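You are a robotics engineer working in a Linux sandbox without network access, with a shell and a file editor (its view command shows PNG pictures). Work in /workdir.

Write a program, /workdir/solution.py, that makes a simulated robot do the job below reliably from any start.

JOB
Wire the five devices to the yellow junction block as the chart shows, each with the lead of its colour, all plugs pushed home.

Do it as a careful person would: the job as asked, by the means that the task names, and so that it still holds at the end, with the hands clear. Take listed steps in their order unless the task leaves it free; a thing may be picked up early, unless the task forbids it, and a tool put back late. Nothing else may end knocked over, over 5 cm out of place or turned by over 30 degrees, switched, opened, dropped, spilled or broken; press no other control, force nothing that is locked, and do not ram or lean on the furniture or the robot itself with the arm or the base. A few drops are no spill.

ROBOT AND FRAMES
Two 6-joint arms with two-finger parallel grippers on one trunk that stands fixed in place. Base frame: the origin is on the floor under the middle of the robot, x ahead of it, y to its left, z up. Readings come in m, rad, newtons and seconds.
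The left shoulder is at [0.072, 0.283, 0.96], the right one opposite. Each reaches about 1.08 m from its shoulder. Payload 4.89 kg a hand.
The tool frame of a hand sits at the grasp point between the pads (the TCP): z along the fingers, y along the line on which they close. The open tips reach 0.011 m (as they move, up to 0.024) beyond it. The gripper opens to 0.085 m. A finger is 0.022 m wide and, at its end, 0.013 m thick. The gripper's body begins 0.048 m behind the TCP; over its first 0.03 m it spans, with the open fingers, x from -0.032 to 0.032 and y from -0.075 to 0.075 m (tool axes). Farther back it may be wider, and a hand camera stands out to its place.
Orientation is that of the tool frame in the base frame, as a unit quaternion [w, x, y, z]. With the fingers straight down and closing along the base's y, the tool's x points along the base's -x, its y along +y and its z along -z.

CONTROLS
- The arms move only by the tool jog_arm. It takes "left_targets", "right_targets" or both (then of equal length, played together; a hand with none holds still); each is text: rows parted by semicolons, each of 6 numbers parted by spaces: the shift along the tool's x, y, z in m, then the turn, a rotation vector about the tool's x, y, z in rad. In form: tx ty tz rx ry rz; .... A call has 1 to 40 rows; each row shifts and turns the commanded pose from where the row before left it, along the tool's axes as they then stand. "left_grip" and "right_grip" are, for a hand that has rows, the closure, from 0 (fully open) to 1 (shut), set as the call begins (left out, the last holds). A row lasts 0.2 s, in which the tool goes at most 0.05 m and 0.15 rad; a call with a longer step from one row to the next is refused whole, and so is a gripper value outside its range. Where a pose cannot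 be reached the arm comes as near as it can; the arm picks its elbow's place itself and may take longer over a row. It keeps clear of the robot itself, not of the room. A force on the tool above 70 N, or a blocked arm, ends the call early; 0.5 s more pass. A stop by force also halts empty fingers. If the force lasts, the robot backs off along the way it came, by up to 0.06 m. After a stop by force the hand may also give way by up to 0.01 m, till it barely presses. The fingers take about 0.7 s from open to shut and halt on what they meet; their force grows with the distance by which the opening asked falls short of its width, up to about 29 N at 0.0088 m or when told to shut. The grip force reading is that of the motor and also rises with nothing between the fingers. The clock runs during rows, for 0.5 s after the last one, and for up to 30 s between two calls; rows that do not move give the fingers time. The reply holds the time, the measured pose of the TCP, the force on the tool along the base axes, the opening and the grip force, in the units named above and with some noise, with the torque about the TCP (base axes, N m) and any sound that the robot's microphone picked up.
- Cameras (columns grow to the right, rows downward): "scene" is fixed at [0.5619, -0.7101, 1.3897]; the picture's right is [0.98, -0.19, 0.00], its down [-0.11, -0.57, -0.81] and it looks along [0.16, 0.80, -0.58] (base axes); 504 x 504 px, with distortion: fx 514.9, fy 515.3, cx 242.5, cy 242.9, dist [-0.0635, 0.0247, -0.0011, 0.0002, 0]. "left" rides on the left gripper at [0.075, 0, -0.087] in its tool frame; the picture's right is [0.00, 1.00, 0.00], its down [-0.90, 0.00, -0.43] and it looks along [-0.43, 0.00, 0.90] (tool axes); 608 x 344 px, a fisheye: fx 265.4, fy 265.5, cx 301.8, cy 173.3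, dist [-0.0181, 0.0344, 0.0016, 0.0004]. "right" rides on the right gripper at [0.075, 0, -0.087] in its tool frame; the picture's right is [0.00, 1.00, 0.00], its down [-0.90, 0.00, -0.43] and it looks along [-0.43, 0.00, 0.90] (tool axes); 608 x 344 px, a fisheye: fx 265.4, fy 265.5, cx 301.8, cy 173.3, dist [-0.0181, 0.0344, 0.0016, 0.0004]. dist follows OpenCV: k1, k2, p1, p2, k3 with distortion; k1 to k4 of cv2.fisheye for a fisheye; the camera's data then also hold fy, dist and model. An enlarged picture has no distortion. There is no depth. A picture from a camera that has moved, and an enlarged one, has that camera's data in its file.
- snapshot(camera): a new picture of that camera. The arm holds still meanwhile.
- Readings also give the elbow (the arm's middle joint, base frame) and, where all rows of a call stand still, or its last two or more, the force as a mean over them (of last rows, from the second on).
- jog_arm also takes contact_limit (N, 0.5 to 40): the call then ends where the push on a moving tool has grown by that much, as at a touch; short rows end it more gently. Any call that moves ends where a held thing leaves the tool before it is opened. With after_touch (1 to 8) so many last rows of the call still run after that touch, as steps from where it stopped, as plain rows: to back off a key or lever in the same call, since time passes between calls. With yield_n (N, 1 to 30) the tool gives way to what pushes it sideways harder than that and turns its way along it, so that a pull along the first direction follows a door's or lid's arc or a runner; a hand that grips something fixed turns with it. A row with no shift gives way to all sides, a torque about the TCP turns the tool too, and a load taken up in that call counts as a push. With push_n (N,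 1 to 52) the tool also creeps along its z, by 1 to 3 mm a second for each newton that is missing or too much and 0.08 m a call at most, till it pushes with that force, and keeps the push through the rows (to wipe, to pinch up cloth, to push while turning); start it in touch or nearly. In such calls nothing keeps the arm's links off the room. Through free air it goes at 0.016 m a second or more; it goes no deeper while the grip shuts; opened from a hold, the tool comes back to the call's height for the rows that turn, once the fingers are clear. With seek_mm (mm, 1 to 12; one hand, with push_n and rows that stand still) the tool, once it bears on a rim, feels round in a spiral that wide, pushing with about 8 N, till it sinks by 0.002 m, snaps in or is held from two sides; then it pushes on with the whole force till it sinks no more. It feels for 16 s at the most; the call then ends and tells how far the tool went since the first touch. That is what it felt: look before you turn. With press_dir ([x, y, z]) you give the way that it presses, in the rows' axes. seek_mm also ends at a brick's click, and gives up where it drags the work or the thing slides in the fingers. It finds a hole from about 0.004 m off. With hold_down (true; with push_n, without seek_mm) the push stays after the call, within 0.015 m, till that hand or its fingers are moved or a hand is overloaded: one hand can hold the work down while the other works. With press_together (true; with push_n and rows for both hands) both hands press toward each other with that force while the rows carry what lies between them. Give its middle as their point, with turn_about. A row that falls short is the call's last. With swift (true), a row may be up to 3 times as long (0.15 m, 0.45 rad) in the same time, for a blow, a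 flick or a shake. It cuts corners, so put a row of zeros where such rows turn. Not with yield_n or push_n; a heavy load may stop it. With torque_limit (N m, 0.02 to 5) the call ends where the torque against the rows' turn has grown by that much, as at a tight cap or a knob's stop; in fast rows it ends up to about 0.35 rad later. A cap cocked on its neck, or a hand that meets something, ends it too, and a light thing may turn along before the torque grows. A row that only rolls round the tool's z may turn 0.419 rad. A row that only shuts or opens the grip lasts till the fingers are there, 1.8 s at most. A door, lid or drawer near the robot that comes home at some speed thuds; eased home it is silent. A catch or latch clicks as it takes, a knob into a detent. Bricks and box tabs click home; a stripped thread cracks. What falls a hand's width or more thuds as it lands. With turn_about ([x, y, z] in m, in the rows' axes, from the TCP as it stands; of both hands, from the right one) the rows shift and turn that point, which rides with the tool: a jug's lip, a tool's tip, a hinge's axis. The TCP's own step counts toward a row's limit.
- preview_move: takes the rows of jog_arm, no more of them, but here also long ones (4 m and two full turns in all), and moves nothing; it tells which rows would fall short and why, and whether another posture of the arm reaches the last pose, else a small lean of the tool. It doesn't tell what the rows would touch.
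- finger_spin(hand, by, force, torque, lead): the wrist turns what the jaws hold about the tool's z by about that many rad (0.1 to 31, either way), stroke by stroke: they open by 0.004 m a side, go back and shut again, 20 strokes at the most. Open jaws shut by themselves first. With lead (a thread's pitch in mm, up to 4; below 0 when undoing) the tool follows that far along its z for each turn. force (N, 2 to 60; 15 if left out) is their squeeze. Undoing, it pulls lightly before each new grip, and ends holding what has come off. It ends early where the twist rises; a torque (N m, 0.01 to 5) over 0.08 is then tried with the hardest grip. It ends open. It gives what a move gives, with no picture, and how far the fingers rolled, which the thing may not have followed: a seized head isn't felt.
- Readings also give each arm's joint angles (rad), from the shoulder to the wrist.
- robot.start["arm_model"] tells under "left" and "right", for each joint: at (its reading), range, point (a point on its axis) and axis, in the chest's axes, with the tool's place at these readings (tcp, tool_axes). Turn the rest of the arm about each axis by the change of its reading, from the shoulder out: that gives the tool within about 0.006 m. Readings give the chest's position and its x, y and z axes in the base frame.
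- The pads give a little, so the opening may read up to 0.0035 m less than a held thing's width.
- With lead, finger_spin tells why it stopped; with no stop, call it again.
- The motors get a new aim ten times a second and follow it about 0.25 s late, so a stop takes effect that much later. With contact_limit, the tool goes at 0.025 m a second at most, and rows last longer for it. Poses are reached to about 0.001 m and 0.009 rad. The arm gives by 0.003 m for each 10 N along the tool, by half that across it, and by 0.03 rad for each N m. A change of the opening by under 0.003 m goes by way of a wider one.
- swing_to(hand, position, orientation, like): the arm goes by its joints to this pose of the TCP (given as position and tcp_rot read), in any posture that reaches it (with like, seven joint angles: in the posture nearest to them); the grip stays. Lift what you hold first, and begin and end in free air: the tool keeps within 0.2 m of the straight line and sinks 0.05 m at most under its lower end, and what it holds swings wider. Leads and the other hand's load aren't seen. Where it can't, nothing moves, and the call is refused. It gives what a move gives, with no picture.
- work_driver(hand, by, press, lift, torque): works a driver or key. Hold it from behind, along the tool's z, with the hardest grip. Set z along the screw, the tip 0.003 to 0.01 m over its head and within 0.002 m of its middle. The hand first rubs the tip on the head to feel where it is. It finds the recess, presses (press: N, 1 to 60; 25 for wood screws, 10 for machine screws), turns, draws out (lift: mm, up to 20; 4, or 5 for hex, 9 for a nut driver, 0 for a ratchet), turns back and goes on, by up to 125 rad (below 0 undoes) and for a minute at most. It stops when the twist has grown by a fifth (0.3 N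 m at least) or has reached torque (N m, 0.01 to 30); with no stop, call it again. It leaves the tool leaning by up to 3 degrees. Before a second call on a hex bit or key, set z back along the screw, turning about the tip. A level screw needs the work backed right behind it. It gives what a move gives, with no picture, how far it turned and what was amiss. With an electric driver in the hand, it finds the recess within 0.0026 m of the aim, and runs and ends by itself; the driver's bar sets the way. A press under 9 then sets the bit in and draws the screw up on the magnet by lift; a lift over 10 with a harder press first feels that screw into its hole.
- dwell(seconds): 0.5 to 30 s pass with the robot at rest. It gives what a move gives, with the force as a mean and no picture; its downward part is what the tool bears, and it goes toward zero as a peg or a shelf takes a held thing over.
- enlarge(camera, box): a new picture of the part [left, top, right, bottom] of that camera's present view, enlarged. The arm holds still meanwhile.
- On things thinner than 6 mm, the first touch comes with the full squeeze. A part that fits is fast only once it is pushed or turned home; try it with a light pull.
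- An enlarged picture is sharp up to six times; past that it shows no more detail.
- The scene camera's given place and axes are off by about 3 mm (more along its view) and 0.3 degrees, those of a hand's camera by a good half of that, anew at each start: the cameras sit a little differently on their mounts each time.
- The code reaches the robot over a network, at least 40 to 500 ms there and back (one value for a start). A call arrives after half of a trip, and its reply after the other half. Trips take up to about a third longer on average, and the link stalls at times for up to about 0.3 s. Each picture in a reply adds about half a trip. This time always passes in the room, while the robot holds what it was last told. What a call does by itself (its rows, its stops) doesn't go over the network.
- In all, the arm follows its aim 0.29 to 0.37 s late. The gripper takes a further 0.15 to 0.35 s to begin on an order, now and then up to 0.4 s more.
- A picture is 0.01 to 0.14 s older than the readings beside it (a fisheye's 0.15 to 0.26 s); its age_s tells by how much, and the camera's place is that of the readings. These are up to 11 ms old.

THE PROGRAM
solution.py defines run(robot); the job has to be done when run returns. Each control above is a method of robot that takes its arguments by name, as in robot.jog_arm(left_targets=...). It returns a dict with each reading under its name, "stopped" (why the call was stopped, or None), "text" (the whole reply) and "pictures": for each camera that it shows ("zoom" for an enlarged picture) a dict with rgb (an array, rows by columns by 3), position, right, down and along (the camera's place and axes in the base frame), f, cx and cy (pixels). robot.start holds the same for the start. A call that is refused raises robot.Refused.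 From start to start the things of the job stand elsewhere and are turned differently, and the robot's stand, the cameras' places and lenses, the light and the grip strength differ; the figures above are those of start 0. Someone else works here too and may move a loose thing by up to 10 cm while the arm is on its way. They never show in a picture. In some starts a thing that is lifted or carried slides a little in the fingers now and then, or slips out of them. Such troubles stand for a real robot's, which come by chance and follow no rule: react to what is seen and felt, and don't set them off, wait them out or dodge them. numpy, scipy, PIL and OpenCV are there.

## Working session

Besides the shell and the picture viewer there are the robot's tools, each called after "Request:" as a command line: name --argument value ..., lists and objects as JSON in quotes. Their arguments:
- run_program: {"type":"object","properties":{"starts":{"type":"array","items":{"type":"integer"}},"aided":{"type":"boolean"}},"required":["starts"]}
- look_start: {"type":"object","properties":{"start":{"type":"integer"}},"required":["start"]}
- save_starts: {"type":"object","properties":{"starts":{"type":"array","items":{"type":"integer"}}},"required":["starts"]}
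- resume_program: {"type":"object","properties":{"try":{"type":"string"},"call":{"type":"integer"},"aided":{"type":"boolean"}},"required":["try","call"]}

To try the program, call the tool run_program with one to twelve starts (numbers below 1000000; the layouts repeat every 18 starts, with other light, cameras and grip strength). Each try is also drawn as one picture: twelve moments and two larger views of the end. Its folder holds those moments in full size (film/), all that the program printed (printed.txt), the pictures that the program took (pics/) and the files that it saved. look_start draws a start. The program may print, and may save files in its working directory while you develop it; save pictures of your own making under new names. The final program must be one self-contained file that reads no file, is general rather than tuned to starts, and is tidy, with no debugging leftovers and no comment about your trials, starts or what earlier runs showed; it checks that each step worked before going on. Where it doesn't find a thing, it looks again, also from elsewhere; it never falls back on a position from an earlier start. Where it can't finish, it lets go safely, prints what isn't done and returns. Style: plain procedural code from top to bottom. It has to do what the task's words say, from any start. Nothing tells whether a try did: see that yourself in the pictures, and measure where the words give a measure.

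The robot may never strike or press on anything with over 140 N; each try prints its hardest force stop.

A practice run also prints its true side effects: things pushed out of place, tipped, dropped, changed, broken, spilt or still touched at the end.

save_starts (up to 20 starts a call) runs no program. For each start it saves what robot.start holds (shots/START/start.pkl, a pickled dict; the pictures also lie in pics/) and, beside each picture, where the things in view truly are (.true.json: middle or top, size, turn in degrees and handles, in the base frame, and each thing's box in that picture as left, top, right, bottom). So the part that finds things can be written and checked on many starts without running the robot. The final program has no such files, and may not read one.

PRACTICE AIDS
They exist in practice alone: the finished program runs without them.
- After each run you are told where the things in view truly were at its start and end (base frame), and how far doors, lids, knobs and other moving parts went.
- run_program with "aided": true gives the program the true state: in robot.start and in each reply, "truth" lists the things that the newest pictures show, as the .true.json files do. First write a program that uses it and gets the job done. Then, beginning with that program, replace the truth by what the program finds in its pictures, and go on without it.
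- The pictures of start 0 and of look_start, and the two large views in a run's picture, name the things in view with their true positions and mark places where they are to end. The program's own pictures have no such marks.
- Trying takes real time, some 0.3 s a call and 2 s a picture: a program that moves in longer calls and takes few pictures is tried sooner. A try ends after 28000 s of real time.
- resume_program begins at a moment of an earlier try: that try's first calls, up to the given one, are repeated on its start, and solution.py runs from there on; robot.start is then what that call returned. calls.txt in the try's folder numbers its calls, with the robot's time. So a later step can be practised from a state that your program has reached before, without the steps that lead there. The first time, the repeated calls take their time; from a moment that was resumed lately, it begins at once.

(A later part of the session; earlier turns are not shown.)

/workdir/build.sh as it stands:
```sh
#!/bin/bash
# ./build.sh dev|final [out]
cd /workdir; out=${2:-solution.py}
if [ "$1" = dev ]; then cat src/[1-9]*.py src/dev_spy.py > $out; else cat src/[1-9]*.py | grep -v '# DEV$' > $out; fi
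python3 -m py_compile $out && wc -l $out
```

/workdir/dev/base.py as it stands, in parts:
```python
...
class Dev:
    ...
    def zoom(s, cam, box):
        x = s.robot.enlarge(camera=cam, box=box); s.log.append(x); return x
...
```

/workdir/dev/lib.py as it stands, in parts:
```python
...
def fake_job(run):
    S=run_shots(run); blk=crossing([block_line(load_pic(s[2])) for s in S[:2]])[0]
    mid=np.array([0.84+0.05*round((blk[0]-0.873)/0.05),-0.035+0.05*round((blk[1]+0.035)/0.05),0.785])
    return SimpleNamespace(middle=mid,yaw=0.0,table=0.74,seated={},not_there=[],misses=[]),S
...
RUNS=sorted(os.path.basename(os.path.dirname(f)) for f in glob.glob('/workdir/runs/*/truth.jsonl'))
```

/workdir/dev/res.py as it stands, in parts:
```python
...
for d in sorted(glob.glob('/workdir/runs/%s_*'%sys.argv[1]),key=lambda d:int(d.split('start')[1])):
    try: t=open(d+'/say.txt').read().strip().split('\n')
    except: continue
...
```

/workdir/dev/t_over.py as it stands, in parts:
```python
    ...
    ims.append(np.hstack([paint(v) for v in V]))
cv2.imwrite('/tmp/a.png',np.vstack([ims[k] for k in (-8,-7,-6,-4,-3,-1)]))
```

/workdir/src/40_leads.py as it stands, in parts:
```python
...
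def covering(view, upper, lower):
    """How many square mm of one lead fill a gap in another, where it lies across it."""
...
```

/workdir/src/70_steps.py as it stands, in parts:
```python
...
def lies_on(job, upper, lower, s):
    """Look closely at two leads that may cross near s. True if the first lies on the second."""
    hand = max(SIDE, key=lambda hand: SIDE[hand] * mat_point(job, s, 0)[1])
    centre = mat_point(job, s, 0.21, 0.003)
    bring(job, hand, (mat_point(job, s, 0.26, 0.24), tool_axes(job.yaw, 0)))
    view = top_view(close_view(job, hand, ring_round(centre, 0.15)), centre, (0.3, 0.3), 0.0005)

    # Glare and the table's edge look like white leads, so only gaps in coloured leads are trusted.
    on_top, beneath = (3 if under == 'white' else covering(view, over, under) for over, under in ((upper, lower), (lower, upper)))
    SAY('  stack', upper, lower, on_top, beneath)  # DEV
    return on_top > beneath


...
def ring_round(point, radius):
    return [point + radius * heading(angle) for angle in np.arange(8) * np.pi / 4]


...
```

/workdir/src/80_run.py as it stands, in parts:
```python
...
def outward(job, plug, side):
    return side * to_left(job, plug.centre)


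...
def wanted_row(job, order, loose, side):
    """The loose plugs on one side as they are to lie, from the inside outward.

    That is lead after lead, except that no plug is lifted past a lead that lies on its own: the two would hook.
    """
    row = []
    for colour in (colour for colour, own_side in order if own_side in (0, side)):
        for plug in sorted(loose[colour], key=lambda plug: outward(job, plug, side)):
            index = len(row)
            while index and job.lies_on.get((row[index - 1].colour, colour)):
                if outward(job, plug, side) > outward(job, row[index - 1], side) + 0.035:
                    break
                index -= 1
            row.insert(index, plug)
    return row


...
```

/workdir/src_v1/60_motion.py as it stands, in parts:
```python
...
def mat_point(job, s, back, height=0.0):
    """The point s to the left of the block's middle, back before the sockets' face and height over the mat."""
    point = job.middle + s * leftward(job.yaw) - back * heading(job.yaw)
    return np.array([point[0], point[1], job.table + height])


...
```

Request:
run_program --starts '[54,55,56,57,58,60,61,63,64,67,69,70]' --aided true

```text
start 54: the program ran to its end; ended at 19 s after 13 calls; force stops 0; side effects: none; picture: runs/013_start54/film.png
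truly, at the start (base frame, m): green lead middle [0.589, 0.283, 0.743]; green plug middle [0.698, 0.318, 0.746], turned -95.0 degrees; green plug middle [0.69, 0.228, 0.746], turned -95.0 degrees; red lead middle [0.625, 0.125, 0.743]; red plug middle [0.721, 0.181, 0.746], turned -82.0 degrees; red plug middle [0.737, 0.101, 0.746], turned -82.0 degrees; white lead middle [0.679, 0.032, 0.743]; white plug middle [0.792, 0.046, 0.746], turned -107.0 degrees; white plug middle [0.768, -0.041, 0.746], turned -105.0 degrees; blue lead middle [0.653, -0.147, 0.745]; blue plug middle [0.745, -0.09, 0.746], turned -85.0 degrees; blue plug middle [0.77, -0.176, 0.746], turned -84.0 degrees; yellow lead middle [0.647, -0.153, 0.743]; yellow plug middle [0.769, -0.133, 0.746], turned -103.0 degrees; yellow plug middle [0.728, -0.223, 0.746], turned -100.0 degrees
truly, at the end (base frame, m): green lead middle [0.589, 0.283, 0.743]; green plug middle [0.698, 0.318, 0.746], turned -95.0 degrees; green plug middle [0.69, 0.228, 0.746], turned -95.0 degrees; red lead middle [0.625, 0.125, 0.743]; red plug middle [0.721, 0.181, 0.746], turned -82.0 degrees; red plug middle [0.737, 0.101, 0.746], turned -82.0 degrees; white lead middle [0.679, 0.032, 0.743]; white plug middle [0.792, 0.046, 0.746], turned -107.0 degrees; white plug middle [0.768, -0.041, 0.746], turned -105.0 degrees; blue lead middle [0.653, -0.147, 0.745]; blue plug middle [0.745, -0.09, 0.746], turned -85.0 degrees; blue plug middle [0.77, -0.176, 0.746], turned -84.0 degrees; yellow lead middle [0.647, -0.153, 0.743]; yellow plug middle [0.769, -0.133, 0.746], turned -103.0 degrees; yellow plug middle [0.728, -0.223, 0.746], turned -100.0 degrees
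{('blue', 'yellow'): np.True_}
[('b', -0.14), ('b', -0.06), ('w', -0.01), ('w', 0.08), ('r', 0.13), ('r', 0.21), ('g', 0.26), ('g', 0.35)]
[('b', -0.06), ('y', -0.1), ('b', -0.14), ('y', -0.19)]
All five devices are wired.

start 55: the program ran to its end; ended at 30 s after 17 calls; force stops 0; side effects: none; picture: runs/013_start55/film.png
truly, at the start (base frame, m): green lead middle [0.639, 0.27, 0.743]; green plug middle [0.753, 0.27, 0.746], turned -113.0 degrees; green plug middle [0.718, 0.188, 0.746], turned -114.0 degrees; red lead middle [0.679, 0.221, 0.744]; red plug middle [0.793, 0.205, 0.746], turned -121.0 degrees; red plug middle [0.745, 0.128, 0.746], turned -121.0 degrees; white lead middle [0.735, 0.055, 0.743]; white plug middle [0.842, 0.095, 0.746], turned -92.0 degrees; white plug middle [0.838, 0.005, 0.746], turned -92.0 degrees; blue lead middle [0.636, -0.015, 0.743]; blue plug middle [0.723, 0.058, 0.747], turned -72.0 degrees; blue plug middle [0.75, -0.028, 0.746], turned -73.0 degrees; yellow lead middle [0.715, -0.26, 0.743]; yellow plug middle [0.781, -0.166, 0.746], turned -58.0 degrees; yellow plug middle [0.829, -0.242, 0.746], turned -58.0 degrees
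truly, at the end (base frame, m): green lead middle [0.639, 0.27, 0.743]; green plug middle [0.753, 0.27, 0.746], turned -113.0 degrees; green plug middle [0.718, 0.188, 0.746], turned -114.0 degrees; red lead middle [0.679, 0.221, 0.744]; red plug middle [0.793, 0.205, 0.746], turned -121.0 degrees; red plug middle [0.745, 0.128, 0.746], turned -121.0 degrees; white lead middle [0.735, 0.055, 0.743]; white plug middle [0.842, 0.095, 0.746], turned -92.0 degrees; white plug middle [0.838, 0.005, 0.746], turned -92.0 degrees; blue lead middle [0.636, -0.015, 0.743]; blue plug middle [0.723, 0.058, 0.747], turned -72.0 degrees; blue plug middle [0.75, -0.028, 0.746], turned -73.0 degrees; yellow lead middle [0.715, -0.26, 0.743]; yellow plug middle [0.781, -0.166, 0.746], turned -58.0 degrees; yellow plug middle [0.829, -0.242, 0.746], turned -58.0 degrees
{('blue', 'white'): np.True_, ('white', 'red'): np.False_, ('red', 'green'): np.True_}
[('w', -0.01), ('b', -0.04), ('w', 0.08), ('b', 0.05), ('r', 0.11), ('g', 0.17), ('r', 0.19), ('g', 0.25)]
[('b', 0.05), ('b', -0.04), ('y', -0.18), ('y', -0.26)]
All five devices are wired.

start 56: the program ran to its end; ended at 27 s after 15 calls; force stops 0; side effects: none; picture: runs/013_start56/film.png
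truly, at the start (base frame, m): green lead middle [0.65, 0.1, 0.743]; green plug middle [0.76, 0.13, 0.746], turned -98.0 degrees; green plug middle [0.748, 0.041, 0.746], turned -98.0 degrees; red lead middle [0.623, -0.078, 0.743]; red plug middle [0.718, -0.014, 0.746], turned -79.0 degrees; red plug middle [0.735, -0.103, 0.746], turned -79.0 degrees; white lead middle [0.691, -0.196, 0.743]; white plug middle [0.796, -0.152, 0.746], turned -91.0 degrees; white plug middle [0.796, -0.242, 0.746], turned -90.0 degrees; blue lead middle [0.646, -0.237, 0.744]; blue plug middle [0.757, -0.203, 0.746], turned -93.0 degrees; blue plug middle [0.745, -0.291, 0.746], turned -96.0 degrees; yellow lead middle [0.573, -0.321, 0.743]; yellow plug middle [0.67, -0.259, 0.747], turned -77.0 degrees; yellow plug middle [0.684, -0.348, 0.746], turned -82.0 degrees
truly, at the end (base frame, m): green lead middle [0.65, 0.1, 0.743]; green plug middle [0.76, 0.13, 0.746], turned -98.0 degrees; green plug middle [0.748, 0.041, 0.746], turned -98.0 degrees; red lead middle [0.623, -0.078, 0.743]; red plug middle [0.718, -0.014, 0.746], turned -79.0 degrees; red plug middle [0.735, -0.103, 0.746], turned -79.0 degrees; white lead middle [0.691, -0.196, 0.743]; white plug middle [0.796, -0.152, 0.746], turned -91.0 degrees; white plug middle [0.796, -0.242, 0.746], turned -90.0 degrees; blue lead middle [0.646, -0.237, 0.744]; blue plug middle [0.757, -0.203, 0.746], turned -93.0 degrees; blue plug middle [0.745, -0.291, 0.746], turned -96.0 degrees; yellow lead middle [0.573, -0.321, 0.743]; yellow plug middle [0.67, -0.259, 0.747], turned -77.0 degrees; yellow plug middle [0.684, -0.348, 0.746], turned -82.0 degrees
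{('blue', 'yellow'): np.False_, ('blue', 'white'): np.True_}
[('b', -0.16), ('w', -0.11), ('b', -0.07), ('w', -0.01), ('r', 0.03), ('r', 0.12), ('g', 0.18), ('g', 0.27)]
[('b', -0.07), ('b', -0.16), ('y', -0.12), ('y', -0.21)]
All five devices are wired.

start 57: the program ran to its end; ended at 22 s after 13 calls; force stops 0; side effects: none; picture: runs/013_start57/film.png
truly, at the start (base frame, m): green lead middle [0.636, 0.048, 0.743]; green plug middle [0.722, 0.126, 0.746], turned -71.0 degrees; green plug middle [0.746, 0.042, 0.746], turned -68.0 degrees; red lead middle [0.686, 0.045, 0.744]; red plug middle [0.795, 0.084, 0.746], turned -95.0 degrees; red plug middle [0.786, -0.006, 0.746], turned -90.0 degrees; white lead middle [0.656, -0.165, 0.743]; white plug middle [0.704, -0.074, 0.746], turned -59.0 degrees; white plug middle [0.776, -0.134, 0.746], turned -56.0 degrees; blue lead middle [0.654, -0.195, 0.745]; blue plug middle [0.768, -0.193, 0.747], turned -110.0 degrees; blue plug middle [0.734, -0.275, 0.746], turned -113.0 degrees; yellow lead middle [0.649, -0.405, 0.743]; yellow plug middle [0.756, -0.363, 0.746], turned -92.0 degrees; yellow plug middle [0.753, -0.453, 0.746], turned -92.0 degrees
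truly, at the end (base frame, m): green lead middle [0.636, 0.048, 0.743]; green plug middle [0.722, 0.126, 0.746], turned -71.0 degrees; green plug middle [0.746, 0.042, 0.746], turned -68.0 degrees; red lead middle [0.686, 0.045, 0.744]; red plug middle [0.795, 0.084, 0.746], turned -95.0 degrees; red plug middle [0.786, -0.006, 0.746], turned -90.0 degrees; white lead middle [0.656, -0.165, 0.743]; white plug middle [0.704, -0.074, 0.746], turned -59.0 degrees; white plug middle [0.776, -0.134, 0.746], turned -56.0 degrees; blue lead middle [0.654, -0.195, 0.745]; blue plug middle [0.768, -0.193, 0.747], turned -110.0 degrees; blue plug middle [0.734, -0.275, 0.746], turned -113.0 degrees; yellow lead middle [0.649, -0.405, 0.743]; yellow plug middle [0.756, -0.363, 0.746], turned -92.0 degrees; yellow plug middle [0.753, -0.453, 0.746], turned -92.0 degrees
{('red', 'green'): np.True_}
[('b', -0.14), ('b', -0.06), ('w', 0.0), ('w', 0.06), ('r', 0.13), ('g', 0.18), ('r', 0.22), ('g', 0.26)]
[('b', -0.06), ('b', -0.14), ('y', -0.23), ('y', -0.32)]
All five devices are wired.

start 58: the program ran to its end; ended at 21 s after 13 calls; force stops 0; side effects: none; picture: runs/013_start58/film.png
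truly, at the start (base frame, m): green lead middle [0.679, 0.199, 0.743]; green plug middle [0.764, 0.275, 0.746], turned -71.0 degrees; green plug middle [0.793, 0.189, 0.746], turned -71.0 degrees; red lead middle [0.593, -0.067, 0.743]; red plug middle [0.683, 0.005, 0.746], turned -75.0 degrees; red plug middle [0.706, -0.082, 0.746], turned -75.0 degrees; white lead middle [0.671, -0.222, 0.743]; white plug middle [0.76, -0.152, 0.746], turned -79.0 degrees; white plug middle [0.784, -0.239, 0.746], turned -73.0 degrees; blue lead middle [0.644, -0.242, 0.744]; blue plug middle [0.747, -0.207, 0.746], turned -95.0 degrees; blue plug middle [0.752, -0.285, 0.746], turned -93.0 degrees; yellow lead middle [0.619, -0.411, 0.743]; yellow plug middle [0.711, -0.343, 0.746], turned -77.0 degrees; yellow plug middle [0.732, -0.43, 0.746], turned -77.0 degrees
truly, at the end (base frame, m): green lead middle [0.679, 0.199, 0.743]; green plug middle [0.764, 0.275, 0.746], turned -71.0 degrees; green plug middle [0.793, 0.189, 0.746], turned -71.0 degrees; red lead middle [0.593, -0.067, 0.743]; red plug middle [0.683, 0.005, 0.746], turned -75.0 degrees; red plug middle [0.706, -0.082, 0.746], turned -75.0 degrees; white lead middle [0.671, -0.222, 0.743]; white plug middle [0.76, -0.152, 0.746], turned -79.0 degrees; white plug middle [0.784, -0.239, 0.746], turned -73.0 degrees; blue lead middle [0.644, -0.242, 0.744]; blue plug middle [0.747, -0.207, 0.746], turned -95.0 degrees; blue plug middle [0.752, -0.285, 0.746], turned -93.0 degrees; yellow lead middle [0.619, -0.411, 0.743]; yellow plug middle [0.711, -0.343, 0.746], turned -77.0 degrees; yellow plug middle [0.732, -0.43, 0.746], turned -77.0 degrees
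{('blue', 'white'): np.True_}
[('b', -0.15), ('w', -0.1), ('b', -0.07), ('w', -0.02), ('r', 0.05), ('r', 0.14), ('g', 0.32), ('g', 0.41)]
[('b', -0.07), ('b', -0.15), ('y', -0.21), ('y', -0.3)]
All five devices are wired.

start 60: the program ran to its end; ended at 21 s after 13 calls; force stops 0; side effects: none; picture: runs/013_start60/film.png
truly, at the start (base frame, m): green lead middle [0.619, 0.242, 0.742]; green plug middle [0.731, 0.267, 0.746], turned -100.0 degrees; green plug middle [0.714, 0.179, 0.747], turned -100.0 degrees; red lead middle [0.702, 0.17, 0.743]; red plug middle [0.802, 0.226, 0.746], turned -84.0 degrees; red plug middle [0.812, 0.137, 0.746], turned -84.0 degrees; white lead middle [0.688, 0.041, 0.743]; white plug middle [0.79, 0.095, 0.746], turned -85.0 degrees; white plug middle [0.797, 0.005, 0.746], turned -85.0 degrees; blue lead middle [0.716, -0.09, 0.743]; blue plug middle [0.825, -0.055, 0.746], turned -95.0 degrees; blue plug middle [0.817, -0.144, 0.746], turned -95.0 degrees; yellow lead middle [0.704, -0.276, 0.743]; yellow plug middle [0.801, -0.216, 0.746], turned -81.0 degrees; yellow plug middle [0.814, -0.305, 0.746], turned -81.0 degrees
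truly, at the end (base frame, m): green lead middle [0.619, 0.242, 0.742]; green plug middle [0.731, 0.267, 0.746], turned -100.0 degrees; green plug middle [0.714, 0.179, 0.747], turned -100.0 degrees; red lead middle [0.702, 0.17, 0.743]; red plug middle [0.802, 0.226, 0.746], turned -84.0 degrees; red plug middle [0.812, 0.137, 0.746], turned -84.0 degrees; white lead middle [0.688, 0.041, 0.743]; white plug middle [0.79, 0.095, 0.746], turned -85.0 degrees; white plug middle [0.797, 0.005, 0.746], turned -85.0 degrees; blue lead middle [0.716, -0.09, 0.743]; blue plug middle [0.825, -0.055, 0.746], turned -95.0 degrees; blue plug middle [0.817, -0.144, 0.746], turned -95.0 degrees; yellow lead middle [0.704, -0.276, 0.743]; yellow plug middle [0.801, -0.216, 0.746], turned -81.0 degrees; yellow plug middle [0.814, -0.305, 0.746], turned -81.0 degrees
{('red', 'green'): np.False_}
[('b', -0.16), ('b', -0.07), ('w', -0.01), ('w', 0.08), ('r', 0.12), ('r', 0.21), ('g', 0.16), ('g', 0.25)]
[('b', -0.07), ('b', -0.16), ('y', -0.23), ('y', -0.32)]
All five devices are wired.

start 61: the program ran to its end; ended at 27 s after 13 calls; force stops 0; side effects: none; picture: runs/013_start61/film.png
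truly, at the start (base frame, m): green lead middle [0.737, 0.306, 0.743]; green plug middle [0.844, 0.346, 0.746], turned -92.0 degrees; green plug middle [0.841, 0.256, 0.746], turned -92.0 degrees; red lead middle [0.681, 0.165, 0.743]; red plug middle [0.795, 0.157, 0.746], turned -117.0 degrees; red plug middle [0.754, 0.077, 0.746], turned -117.0 degrees; white lead middle [0.724, 0.012, 0.743]; white plug middle [0.826, 0.067, 0.746], turned -87.0 degrees; white plug middle [0.831, -0.023, 0.746], turned -87.0 degrees; blue lead middle [0.671, -0.085, 0.743]; blue plug middle [0.786, -0.083, 0.746], turned -113.0 degrees; blue plug middle [0.751, -0.167, 0.746], turned -113.0 degrees; yellow lead middle [0.673, -0.28, 0.743]; yellow plug middle [0.783, -0.246, 0.746], turned -96.0 degrees; yellow plug middle [0.773, -0.336, 0.746], turned -96.0 degrees
truly, at the end (base frame, m): green lead middle [0.737, 0.306, 0.743]; green plug middle [0.844, 0.346, 0.746], turned -92.0 degrees; green plug middle [0.841, 0.256, 0.746], turned -92.0 degrees; red lead middle [0.681, 0.165, 0.743]; red plug middle [0.795, 0.157, 0.746], turned -117.0 degrees; red plug middle [0.754, 0.077, 0.746], turned -117.0 degrees; white lead middle [0.724, 0.012, 0.743]; white plug middle [0.826, 0.067, 0.746], turned -87.0 degrees; white plug middle [0.831, -0.023, 0.746], turned -87.0 degrees; blue lead middle [0.671, -0.085, 0.743]; blue plug middle [0.786, -0.083, 0.746], turned -113.0 degrees; blue plug middle [0.751, -0.167, 0.746], turned -113.0 degrees; yellow lead middle [0.673, -0.28, 0.743]; yellow plug middle [0.783, -0.246, 0.746], turned -96.0 degrees; yellow plug middle [0.773, -0.336, 0.746], turned -96.0 degrees
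{('white', 'red'): np.False_}
[('b', -0.13), ('b', -0.05), ('w', 0.01), ('w', 0.1), ('r', 0.11), ('r', 0.19), ('g', 0.29), ('g', 0.38)]
[('b', -0.05), ('b', -0.13), ('y', -0.21), ('y', -0.3)]
All five devices are wired.

start 63: the program ran to its end; ended at 22 s after 13 calls; force stops 0; side effects: none; picture: runs/013_start63/film.png
truly, at the start (base frame, m): green lead middle [0.677, 0.249, 0.743]; green plug middle [0.765, 0.322, 0.746], turned -74.0 degrees; green plug middle [0.79, 0.235, 0.746], turned -74.0 degrees; red lead middle [0.663, 0.035, 0.744]; red plug middle [0.785, 0.034, 0.746], turned -109.0 degrees; red plug middle [0.729, -0.057, 0.747], turned -120.0 degrees; white lead middle [0.671, -0.058, 0.743]; white plug middle [0.777, -0.013, 0.746], turned -89.0 degrees; white plug middle [0.776, -0.103, 0.746], turned -90.0 degrees; blue lead middle [0.644, -0.186, 0.743]; blue plug middle [0.754, -0.155, 0.746], turned -98.0 degrees; blue plug middle [0.742, -0.245, 0.746], turned -98.0 degrees; yellow lead middle [0.634, -0.332, 0.743]; yellow plug middle [0.746, -0.311, 0.746], turned -103.0 degrees; yellow plug middle [0.727, -0.399, 0.746], turned -102.0 degrees
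truly, at the end (base frame, m): green lead middle [0.677, 0.249, 0.743]; green plug middle [0.765, 0.322, 0.746], turned -74.0 degrees; green plug middle [0.79, 0.235, 0.746], turned -74.0 degrees; red lead middle [0.663, 0.035, 0.744]; red plug middle [0.785, 0.034, 0.746], turned -109.0 degrees; red plug middle [0.729, -0.057, 0.747], turned -120.0 degrees; white lead middle [0.671, -0.058, 0.743]; white plug middle [0.777, -0.013, 0.746], turned -89.0 degrees; white plug middle [0.776, -0.103, 0.746], turned -90.0 degrees; blue lead middle [0.644, -0.186, 0.743]; blue plug middle [0.754, -0.155, 0.746], turned -98.0 degrees; blue plug middle [0.742, -0.245, 0.746], turned -98.0 degrees; yellow lead middle [0.634, -0.332, 0.743]; yellow plug middle [0.746, -0.311, 0.746], turned -103.0 degrees; yellow plug middle [0.727, -0.399, 0.746], turned -102.0 degrees
{('white', 'red'): np.False_}
[('b', -0.16), ('b', -0.07), ('w', -0.02), ('w', 0.07), ('r', 0.03), ('r', 0.12), ('g', 0.32), ('g', 0.41)]
[('b', -0.07), ('b', -0.16), ('y', -0.23), ('y', -0.31)]
All five devices are wired.

start 64: the program ran to its end; ended at 23 s after 13 calls; force stops 0; side effects: none; picture: runs/013_start64/film.png
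truly, at the start (base frame, m): green lead middle [0.657, 0.252, 0.743]; green plug middle [0.723, 0.345, 0.746], turned -59.0 degrees; green plug middle [0.77, 0.268, 0.746], turned -59.0 degrees; red lead middle [0.625, 0.039, 0.744]; red plug middle [0.725, 0.095, 0.746], turned -84.0 degrees; red plug middle [0.734, 0.006, 0.746], turned -83.0 degrees; white lead middle [0.686, -0.006, 0.743]; white plug middle [0.784, 0.052, 0.746], turned -82.0 degrees; white plug middle [0.796, -0.037, 0.746], turned -82.0 degrees; blue lead middle [0.678, -0.155, 0.743]; blue plug middle [0.766, -0.082, 0.746], turned -74.0 degrees; blue plug middle [0.791, -0.169, 0.746], turned -74.0 degrees; yellow lead middle [0.657, -0.364, 0.743]; yellow plug middle [0.734, -0.279, 0.746], turned -65.0 degrees; yellow plug middle [0.771, -0.361, 0.746], turned -65.0 degrees
truly, at the end (base frame, m): green lead middle [0.657, 0.252, 0.743]; green plug middle [0.723, 0.345, 0.746], turned -59.0 degrees; green plug middle [0.77, 0.268, 0.746], turned -59.0 degrees; red lead middle [0.625, 0.039, 0.744]; red plug middle [0.725, 0.095, 0.746], turned -84.0 degrees; red plug middle [0.734, 0.006, 0.746], turned -83.0 degrees; white lead middle [0.686, -0.006, 0.743]; white plug middle [0.784, 0.052, 0.746], turned -82.0 degrees; white plug middle [0.796, -0.037, 0.746], turned -82.0 degrees; blue lead middle [0.678, -0.155, 0.743]; blue plug middle [0.766, -0.082, 0.746], turned -74.0 degrees; blue plug middle [0.791, -0.169, 0.746], turned -74.0 degrees; yellow lead middle [0.657, -0.364, 0.743]; yellow plug middle [0.734, -0.279, 0.746], turned -65.0 degrees; yellow plug middle [0.771, -0.361, 0.746], turned -65.0 degrees
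{('white', 'red'): np.False_}
[('b', -0.13), ('b', -0.05), ('w', 0.0), ('w', 0.09), ('r', 0.04), ('r', 0.13), ('g', 0.3), ('g', 0.38)]
[('b', -0.05), ('b', -0.13), ('y', -0.24), ('y', -0.33)]
All five devices are wired.

start 67: the program ran to its end; ended at 25 s after 13 calls; force stops 0; side effects: none; picture: runs/013_start67/film.png
truly, at the start (base frame, m): green lead middle [0.642, 0.29, 0.743]; green plug middle [0.742, 0.347, 0.746], turned -83.0 degrees; green plug middle [0.752, 0.257, 0.746], turned -83.0 degrees; red lead middle [0.596, 0.039, 0.743]; red plug middle [0.684, 0.111, 0.746], turned -74.0 degrees; red plug middle [0.709, 0.025, 0.746], turned -74.0 degrees; white lead middle [0.674, 0.047, 0.744]; white plug middle [0.79, 0.042, 0.746], turned -118.0 degrees; white plug middle [0.747, -0.038, 0.746], turned -118.0 degrees; blue lead middle [0.632, -0.141, 0.743]; blue plug middle [0.737, -0.097, 0.746], turned -91.0 degrees; blue plug middle [0.736, -0.187, 0.746], turned -91.0 degrees; yellow lead middle [0.655, -0.281, 0.743]; yellow plug middle [0.765, -0.251, 0.746], turned -98.0 degrees; yellow plug middle [0.753, -0.34, 0.746], turned -98.0 degrees
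truly, at the end (base frame, m): green lead middle [0.642, 0.29, 0.743]; green plug middle [0.742, 0.347, 0.746], turned -83.0 degrees; green plug middle [0.752, 0.257, 0.746], turned -83.0 degrees; red lead middle [0.596, 0.039, 0.743]; red plug middle [0.684, 0.111, 0.746], turned -74.0 degrees; red plug middle [0.709, 0.025, 0.746], turned -74.0 degrees; white lead middle [0.674, 0.047, 0.744]; white plug middle [0.79, 0.042, 0.746], turned -118.0 degrees; white plug middle [0.747, -0.038, 0.746], turned -118.0 degrees; blue lead middle [0.632, -0.141, 0.743]; blue plug middle [0.737, -0.097, 0.746], turned -91.0 degrees; blue plug middle [0.736, -0.187, 0.746], turned -91.0 degrees; yellow lead middle [0.655, -0.281, 0.743]; yellow plug middle [0.765, -0.251, 0.746], turned -98.0 degrees; yellow plug middle [0.753, -0.34, 0.746], turned -98.0 degrees
{('white', 'red'): np.True_}
[('b', -0.15), ('b', -0.06), ('w', -0.0), ('r', 0.06), ('w', 0.08), ('r', 0.15), ('g', 0.29), ('g', 0.38)]
[('b', -0.06), ('b', -0.15), ('y', -0.22), ('y', -0.31)]
All five devices are wired.

start 69: the program ran to its end; ended at 28 s after 17 calls; force stops 0; side effects: none; picture: runs/013_start69/film.png
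truly, at the start (base frame, m): green lead middle [0.621, 0.239, 0.742]; green plug middle [0.723, 0.29, 0.746], turned -87.0 degrees; green plug middle [0.728, 0.2, 0.747], turned -86.0 degrees; red lead middle [0.743, 0.185, 0.743]; red plug middle [0.847, 0.232, 0.746], turned -89.0 degrees; red plug middle [0.848, 0.142, 0.746], turned -89.0 degrees; white lead middle [0.737, 0.061, 0.743]; white plug middle [0.845, 0.101, 0.746], turned -94.0 degrees; white plug middle [0.839, 0.011, 0.746], turned -94.0 degrees; blue lead middle [0.693, -0.066, 0.743]; blue plug middle [0.759, 0.026, 0.747], turned -73.0 degrees; blue plug middle [0.786, -0.06, 0.746], turned -73.0 degrees; yellow lead middle [0.604, -0.115, 0.739]; yellow plug middle [0.715, -0.089, 0.747], turned -100.0 degrees; yellow plug middle [0.699, -0.178, 0.746], turned -100.0 degrees
truly, at the end (base frame, m): green lead middle [0.621, 0.239, 0.742]; green plug middle [0.723, 0.29, 0.746], turned -87.0 degrees; green plug middle [0.728, 0.2, 0.747], turned -86.0 degrees; red lead middle [0.743, 0.185, 0.743]; red plug middle [0.847, 0.232, 0.746], turned -89.0 degrees; red plug middle [0.848, 0.142, 0.746], turned -89.0 degrees; white lead middle [0.737, 0.061, 0.743]; white plug middle [0.845, 0.101, 0.746], turned -94.0 degrees; white plug middle [0.839, 0.011, 0.746], turned -94.0 degrees; blue lead middle [0.693, -0.066, 0.743]; blue plug middle [0.759, 0.026, 0.747], turned -73.0 degrees; blue plug middle [0.786, -0.06, 0.746], turned -73.0 degrees; yellow lead middle [0.604, -0.115, 0.739]; yellow plug middle [0.715, -0.089, 0.747], turned -100.0 degrees; yellow plug middle [0.699, -0.178, 0.746], turned -100.0 degrees
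{('blue', 'yellow'): np.False_, ('blue', 'white'): np.True_, ('red', 'green'): np.False_}
[('b', -0.08), ('w', -0.0), ('b', 0.01), ('w', 0.09), ('r', 0.13), ('r', 0.22), ('g', 0.19), ('g', 0.28)]
[('b', 0.01), ('b', -0.08), ('y', -0.1), ('y', -0.19)]
All five devices are wired.

start 70: the program ran to its end; ended at 24 s after 15 calls; force stops 0; side effects: none; picture: runs/013_start70/film.png
truly, at the start (base frame, m): green lead middle [0.601, 0.222, 0.743]; green plug middle [0.668, 0.313, 0.746], turned -58.0 degrees; green plug middle [0.714, 0.239, 0.746], turned -62.0 degrees; red lead middle [0.687, 0.155, 0.743]; red plug middle [0.787, 0.211, 0.746], turned -85.0 degrees; red plug middle [0.796, 0.122, 0.746], turned -84.0 degrees; white lead middle [0.687, -0.006, 0.743]; white plug middle [0.792, 0.039, 0.746], turned -90.0 degrees; white plug middle [0.793, -0.051, 0.746], turned -90.0 degrees; blue lead middle [0.622, -0.156, 0.744]; blue plug middle [0.719, -0.098, 0.746], turned -83.0 degrees; blue plug middle [0.732, -0.187, 0.746], turned -84.0 degrees; yellow lead middle [0.628, -0.188, 0.743]; yellow plug middle [0.735, -0.142, 0.746], turned -88.0 degrees; yellow plug middle [0.732, -0.232, 0.746], turned -90.0 degrees
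truly, at the end (base frame, m): green lead middle [0.601, 0.222, 0.743]; green plug middle [0.668, 0.313, 0.746], turned -58.0 degrees; green plug middle [0.714, 0.239, 0.746], turned -62.0 degrees; red lead middle [0.687, 0.155, 0.743]; red plug middle [0.787, 0.211, 0.746], turned -85.0 degrees; red plug middle [0.796, 0.122, 0.746], turned -84.0 degrees; white lead middle [0.687, -0.006, 0.743]; white plug middle [0.792, 0.039, 0.746], turned -90.0 degrees; white plug middle [0.793, -0.051, 0.746], turned -90.0 degrees; blue lead middle [0.622, -0.156, 0.744]; blue plug middle [0.719, -0.098, 0.746], turned -83.0 degrees; blue plug middle [0.732, -0.187, 0.746], turned -84.0 degrees; yellow lead middle [0.628, -0.188, 0.743]; yellow plug middle [0.735, -0.142, 0.746], turned -88.0 degrees; yellow plug middle [0.732, -0.232, 0.746], turned -90.0 degrees
{('blue', 'yellow'): np.True_, ('red', 'green'): np.False_}
[('b', -0.15), ('b', -0.06), ('w', -0.01), ('w', 0.07), ('r', 0.16), ('r', 0.25), ('g', 0.27), ('g', 0.35)]
[('b', -0.06), ('y', -0.11), ('b', -0.15), ('y', -0.2)]
All five devices are wired.
```

```bash
cd /workdir && python3 - <<'E'
import glob,cv2,numpy as np
ims=[]
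for d in sorted(glob.glob('runs/013_*')):
    L=[l.split() for l in open(d+'/say.txt') if 'stack' in l]
    for l,f in zip(L,sorted(glob.glob(d+'/pics/*zoom.png'))):
        im=cv2.resize(cv2.imread(f),(366,366),interpolation=cv2.INTER_AREA); cv2.putText(im,'%s %s/%s %d %d'%(d[-2:],l[2],l[3],float(l[4]),float(l[5])),(3,358),0,0.6,(0,255,255),2); ims.append(im)
print(cv2.imread(f).shape)
while len(ims)%5: ims.append(ims[0]*0)
cv2.imwrite('/tmp/a.png',np.vstack([np.hstack(ims[i:i+5]) for i in range(0,len(ims),5)]))
E
```

```text
(608, 608, 3)
```

View /tmp/a.png

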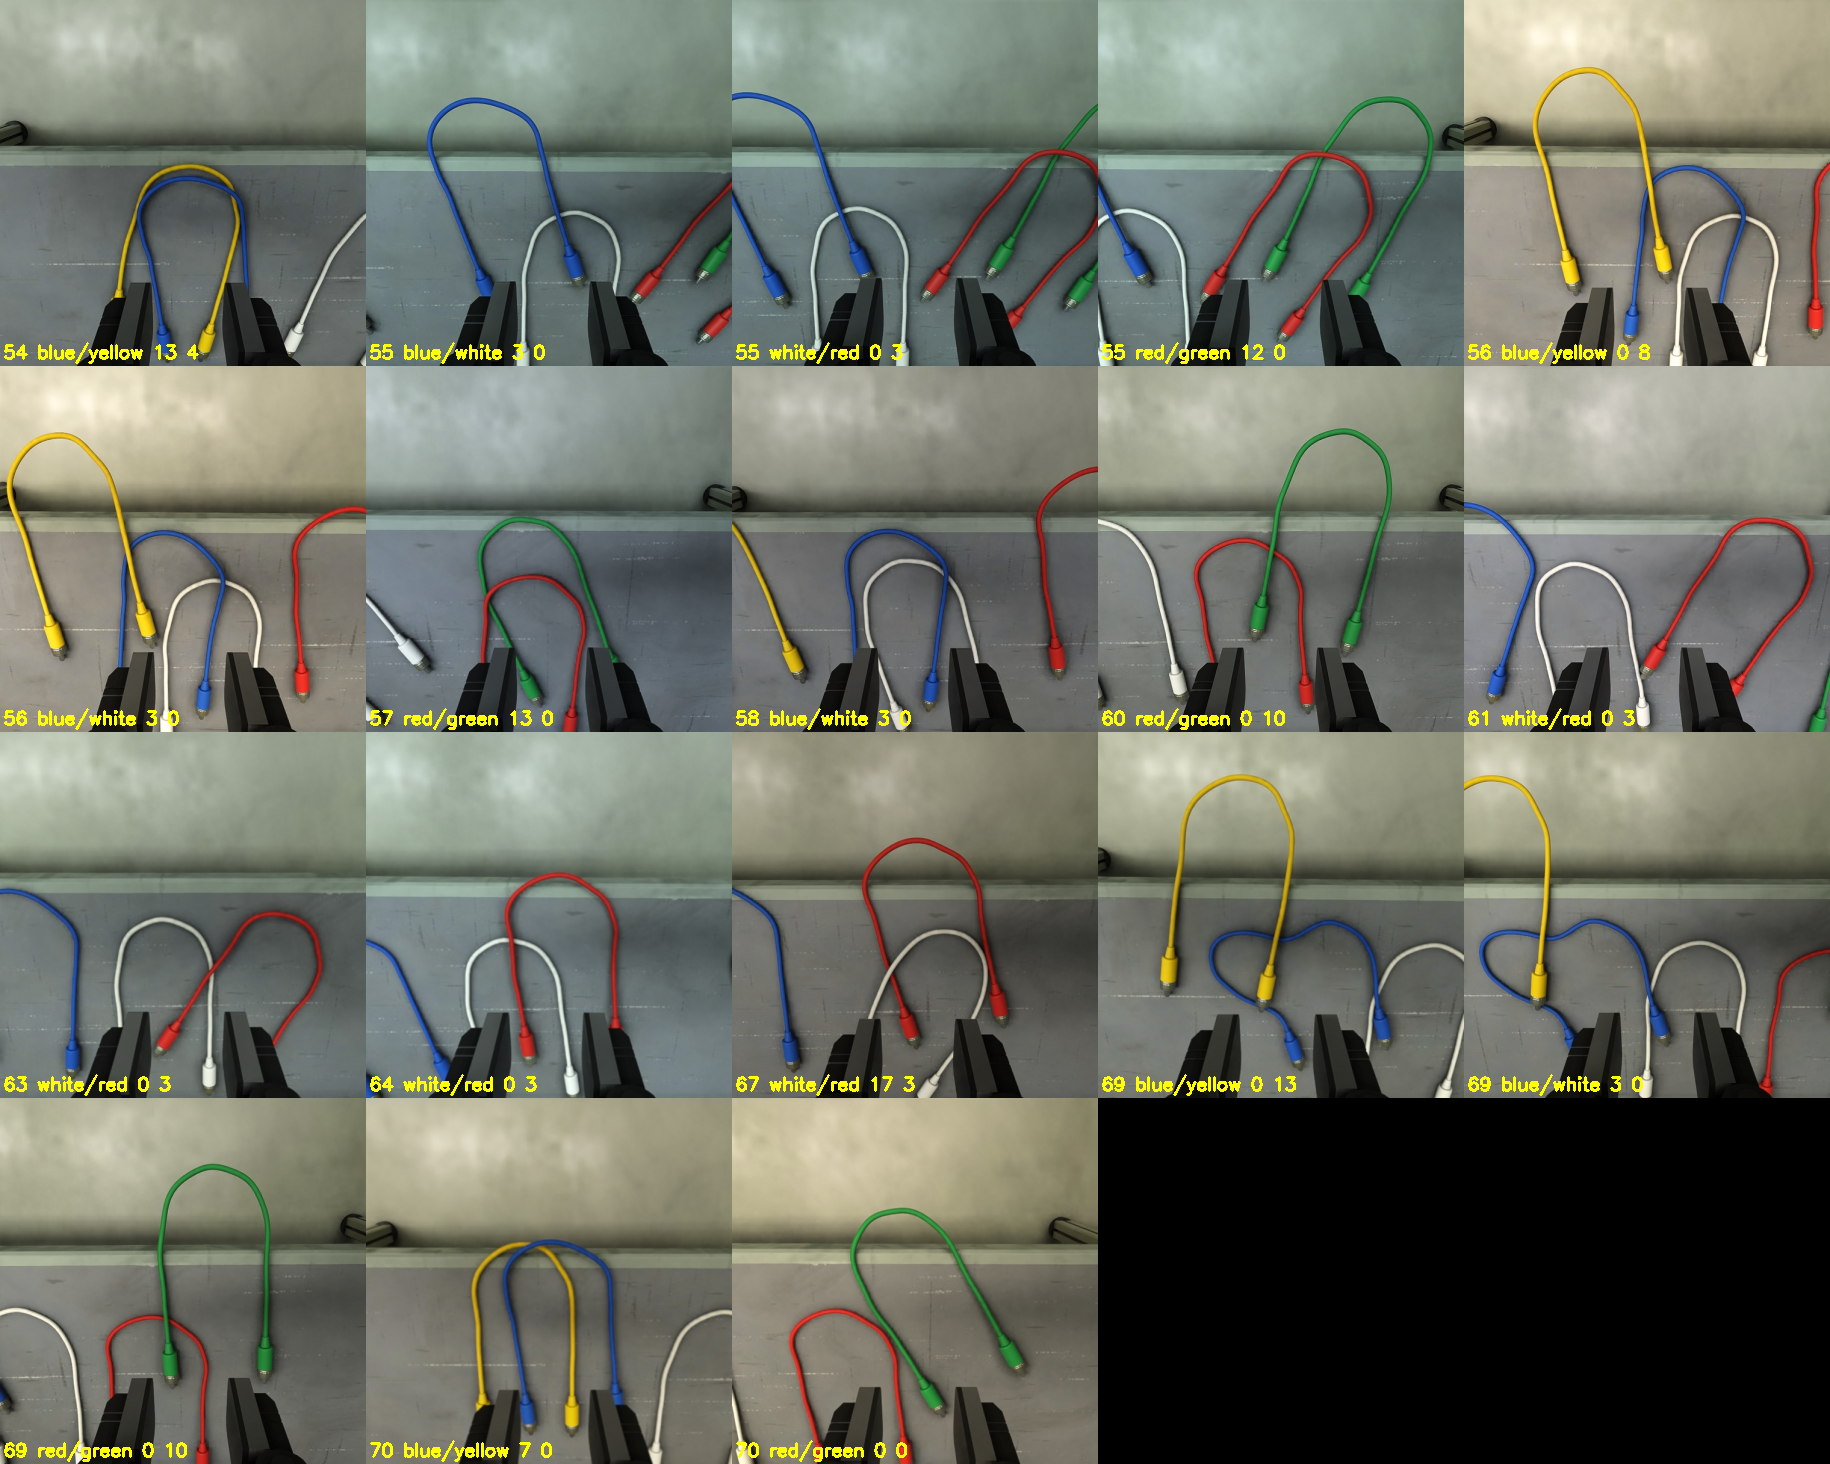

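```bash
cd /workdir && cat > dev/ed.py <<'E'
def sub(f,a,b):
    s=open('/workdir/src/'+f).read(); assert s.count(a)==1,(f,a,s.count(a)); open('/workdir/src/'+f,'w').write(s.replace(a,b))
def cut(f,a,b,new):
    s=open('/workdir/src/'+f).read(); i=s.index(a); j=s.index(b,i) if b else len(s); open('/workdir/src/'+f,'w').write(s[:i]+new+s[j:])
E
python3 - <<'E'
exec(open('/workdir/dev/ed.py').read())
cut('80_run.py','''        for plug in sorted(loose[colour], key=lambda plug: outward(job, plug, side)):
            index''','    return row','''        plugs = sorted(loose[colour], key=lambda plug: outward(job, plug, side))
        pinned = row and plugs and job.lies_on.get((row[-1].colour, colour))
        if pinned and outward(job, plugs[0], side) < outward(job, row[-1], side) + 0.03:
            row.insert(-1, plugs.pop(0))
        row += plugs
''')
sub('70_steps.py','centre = mat_point(job, s, 0.21, 0.003)','centre = mat_point(job, s, 0.2, 0.003)')
sub('70_steps.py','mat_point(job, s, 0.26, 0.24)','mat_point(job, s, 0.22, 0.24)')
sub('70_steps.py','ring_round(centre, 0.15)), centre, (0.3, 0.3)','ring_round(centre, 0.13)), centre, (0.26, 0.26)')
sub('70_steps.py','''covering(view, over, under) for over, under in ((upper, lower), (lower, upper)))''','''covering(view, top, under) for top, under in ((upper, lower), (lower, upper)))''')
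E
./build.sh dev
cat > dev/end.py <<'E'
"""end.py prefix : gap (mm) of each seated plug over time"""
exec(open('/workdir/dev/lib.py').read())
for run in [r for r in RUNS if r.startswith(sys.argv[1])]:
    job,S=fake_job(run); H={}
    for n,t,f,T,last in S:
        for p in T:
            c=np.array(p['centre'])
            if p['name'].endswith('plug') and abs(c[2]-0.785)<0.003 and job.middle[0]-c[0]<0.025:
                k=p['name'][0]+'%+.3f'%(round((c[1]-job.middle[1])/0.005)*0.005); g=round((job.middle[0]-0.016-c[0])*1000)
                H.setdefault(k,[])
                if not H[k] or H[k][-1][1]!=g: H[k].append((int(t),g))
    print(run,{k:v for k,v in H.items() if any(g for t,g in v)})
E
```

```text
1067 solution.py
```

Request:
run_program --starts '[73,74,85,72]' --aided true

```text
start 73: the program ran to its end; ended at 1058 s after 356 calls; force stops 0; side effects: none; picture: runs/014_start73/film.png
truly, at the start (base frame, m): green lead middle [0.639, 0.27, 0.743]; green plug middle [0.753, 0.27, 0.746], turned -113.0 degrees; green plug middle [0.718, 0.188, 0.746], turned -114.0 degrees; red lead middle [0.679, 0.221, 0.744]; red plug middle [0.793, 0.205, 0.746], turned -121.0 degrees; red plug middle [0.745, 0.128, 0.746], turned -121.0 degrees; white lead middle [0.735, 0.055, 0.743]; white plug middle [0.842, 0.095, 0.746], turned -92.0 degrees; white plug middle [0.838, 0.005, 0.746], turned -92.0 degrees; blue lead middle [0.636, -0.015, 0.743]; blue plug middle [0.723, 0.058, 0.747], turned -72.0 degrees; blue plug middle [0.75, -0.028, 0.746], turned -73.0 degrees; yellow lead middle [0.715, -0.26, 0.743]; yellow plug middle [0.781, -0.166, 0.746], turned -58.0 degrees; yellow plug middle [0.829, -0.242, 0.746],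 turned -58.0 degrees
truly, at the end (base frame, m): green lead middle [0.791, 0.124, 0.777]; green plug middle [0.874, 0.015, 0.785], turned -91.0 degrees; green plug middle [0.874, 0.23, 0.785], turned -90.0 degrees; red lead middle [0.782, 0.197, 0.765]; red plug middle [0.874, 0.3, 0.785], turned -90.0 degrees; red plug middle [0.874, 0.095, 0.785], turned -91.0 degrees; white lead middle [0.78, 0.068, 0.763]; white plug middle [0.874, 0.16, 0.785], turned -90.0 degrees; white plug middle [0.874, -0.025, 0.785], turned -90.0 degrees; blue lead middle [0.772, -0.097, 0.764]; blue plug middle [0.874, -0.065, 0.785], turned -90.0 degrees; blue plug middle [0.874, -0.13, 0.785], turned -91.0 degrees; yellow lead middle [0.797, -0.072, 0.782]; yellow plug middle [0.874, -0.2, 0.785], turned -91.0 degrees; yellow plug middle [0.874, 0.055, 0.785], turned -89.0 degrees
All five devices are wired.

start 74: the program ran to its end; ended at 1147 s after 364 calls; force stops 0; side effects: none; picture: runs/014_start74/film.png
truly, at the start (base frame, m): green lead middle [0.65, 0.1, 0.743]; green plug middle [0.76, 0.13, 0.746], turned -98.0 degrees; green plug middle [0.748, 0.041, 0.746], turned -98.0 degrees; red lead middle [0.623, -0.078, 0.743]; red plug middle [0.718, -0.014, 0.746], turned -79.0 degrees; red plug middle [0.735, -0.103, 0.746], turned -79.0 degrees; white lead middle [0.691, -0.196, 0.743]; white plug middle [0.796, -0.152, 0.746], turned -91.0 degrees; white plug middle [0.796, -0.242, 0.746], turned -90.0 degrees; blue lead middle [0.646, -0.237, 0.744]; blue plug middle [0.757, -0.203, 0.746], turned -93.0 degrees; blue plug middle [0.745, -0.291, 0.746], turned -96.0 degrees; yellow lead middle [0.573, -0.321, 0.743]; yellow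 plug middle [0.67, -0.259, 0.747], turned -77.0 degrees; yellow plug middle [0.684, -0.348, 0.746], turned -82.0 degrees
truly, at the end (base frame, m): green lead middle [0.74, -0.027, 0.777]; green plug middle [0.824, -0.135, 0.785], turned -91.0 degrees; green plug middle [0.824, 0.08, 0.785], turned -90.0 degrees; red lead middle [0.733, 0.047, 0.763]; red plug middle [0.824, 0.15, 0.785], turned -89.0 degrees; red plug middle [0.824, -0.055, 0.785], turned -90.0 degrees; white lead middle [0.736, -0.083, 0.774]; white plug middle [0.824, 0.01, 0.785], turned 91.0 degrees; white plug middle [0.824, -0.175, 0.785], turned 89.0 degrees; blue lead middle [0.722, -0.251, 0.763]; blue plug middle [0.824, -0.215, 0.785], turned -90.0 degrees; blue plug middle [0.824, -0.28, 0.785], turned -90.0 degrees; yellow lead middle [0.747, -0.222, 0.783]; yellow plug middle [0.824, -0.35, 0.785], turned -91.0 degrees; yellow plug middle [0.824, -0.095, 0.785], turned -89.0 degrees
All five devices are wired.

start 85: the program ran to its end; ended at 1674 s after 553 calls; force stops 0; side effects: none; picture: runs/014_start85/film.png
truly, at the start (base frame, m): green lead middle [0.642, 0.29, 0.743]; green plug middle [0.742, 0.347, 0.746], turned -83.0 degrees; green plug middle [0.752, 0.257, 0.746], turned -83.0 degrees; red lead middle [0.596, 0.039, 0.743]; red plug middle [0.684, 0.111, 0.746], turned -74.0 degrees; red plug middle [0.709, 0.025, 0.746], turned -74.0 degrees; white lead middle [0.674, 0.047, 0.744]; white plug middle [0.79, 0.042, 0.746], turned -118.0 degrees; white plug middle [0.747, -0.038, 0.746], turned -118.0 degrees; blue lead middle [0.632, -0.141, 0.743]; blue plug middle [0.737, -0.097, 0.746], turned -91.0 degrees; blue plug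 middle [0.736, -0.187, 0.746], turned -91.0 degrees; yellow lead middle [0.655, -0.281, 0.743]; yellow plug middle [0.765, -0.251, 0.746], turned -98.0 degrees; yellow plug middle [0.753, -0.34, 0.746], turned -98.0 degrees
truly, at the end (base frame, m): green lead middle [0.74, 0.072, 0.772]; green plug middle [0.824, -0.035, 0.785], turned -91.0 degrees; green plug middle [0.824, 0.18, 0.785], turned -90.0 degrees; red lead middle [0.768, 0.167, 0.771]; red plug middle [0.824, 0.25, 0.785], turned -88.0 degrees; red plug middle [0.831, 0.218, 0.754], turned 3.0 degrees; white lead middle [0.733, 0.021, 0.766]; white plug middle [0.824, 0.11, 0.785], turned -91.0 degrees; white plug middle [0.824, -0.075, 0.785], turned -90.0 degrees; blue lead middle [0.722, -0.149, 0.763]; blue plug middle [0.824, -0.115, 0.785], turned -90.0 degrees; blue plug middle [0.824, -0.18, 0.785], turned -89.0 degrees; yellow lead middle [0.747, -0.122, 0.781]; yellow plug middle [0.824, -0.25, 0.785], turned -91.0 degrees; yellow plug middle [0.824, 0.005, 0.785], turned -89.0 degrees
Not done: red lead to port 1.

start 72: the program ran to its end; ended at 1036 s after 328 calls; force stops 0; side effects: none; picture: runs/014_start72/film.png
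truly, at the start (base frame, m): green lead middle [0.589, 0.283, 0.743]; green plug middle [0.698, 0.318, 0.746], turned -95.0 degrees; green plug middle [0.69, 0.228, 0.746], turned -95.0 degrees; red lead middle [0.625, 0.125, 0.743]; red plug middle [0.721, 0.181, 0.746], turned -82.0 degrees; red plug middle [0.737, 0.101, 0.746], turned -82.0 degrees; white lead middle [0.679, 0.032, 0.743]; white plug middle [0.792, 0.046, 0.746], turned -107.0 degrees; white plug middle [0.768, -0.041, 0.746], turned -105.0 degrees; blue lead middle [0.653, -0.147, 0.745]; blue plug middle [0.745, -0.09, 0.746], turned -85.0 degrees; blue plug middle [0.77, -0.176, 0.746], turned -84.0 degrees; yellow lead middle [0.647, -0.153, 0.743]; yellow plug middle [0.769, -0.133, 0.746], turned -103.0 degrees; yellow plug middle [0.728, -0.223, 0.746], turned -100.0 degrees
truly, at the end (base frame, m): green lead middle [0.74, 0.075, 0.779]; green plug middle [0.824, -0.035, 0.785], turned -91.0 degrees; green plug middle [0.824, 0.18, 0.785], turned -90.0 degrees; red lead middle [0.732, 0.147, 0.765]; red plug middle [0.824, 0.25, 0.785], turned -90.0 degrees; red plug middle [0.824, 0.045, 0.785], turned -91.0 degrees; white lead middle [0.73, 0.017, 0.763]; white plug middle [0.824, 0.11, 0.785], turned -90.0 degrees; white plug middle [0.824, -0.075, 0.785], turned -90.0 degrees; blue lead middle [0.722, -0.149, 0.763]; blue plug middle [0.824, -0.115, 0.785], turned -90.0 degrees; blue plug middle [0.824, -0.18, 0.785], turned -90.0 degrees; yellow lead middle [0.747, -0.122, 0.782]; yellow plug middle [0.824, -0.25, 0.785], turned -91.0 degrees; yellow plug middle [0.824, 0.005, 0.786], turned -88.0 degrees
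All five devices are wired.
```

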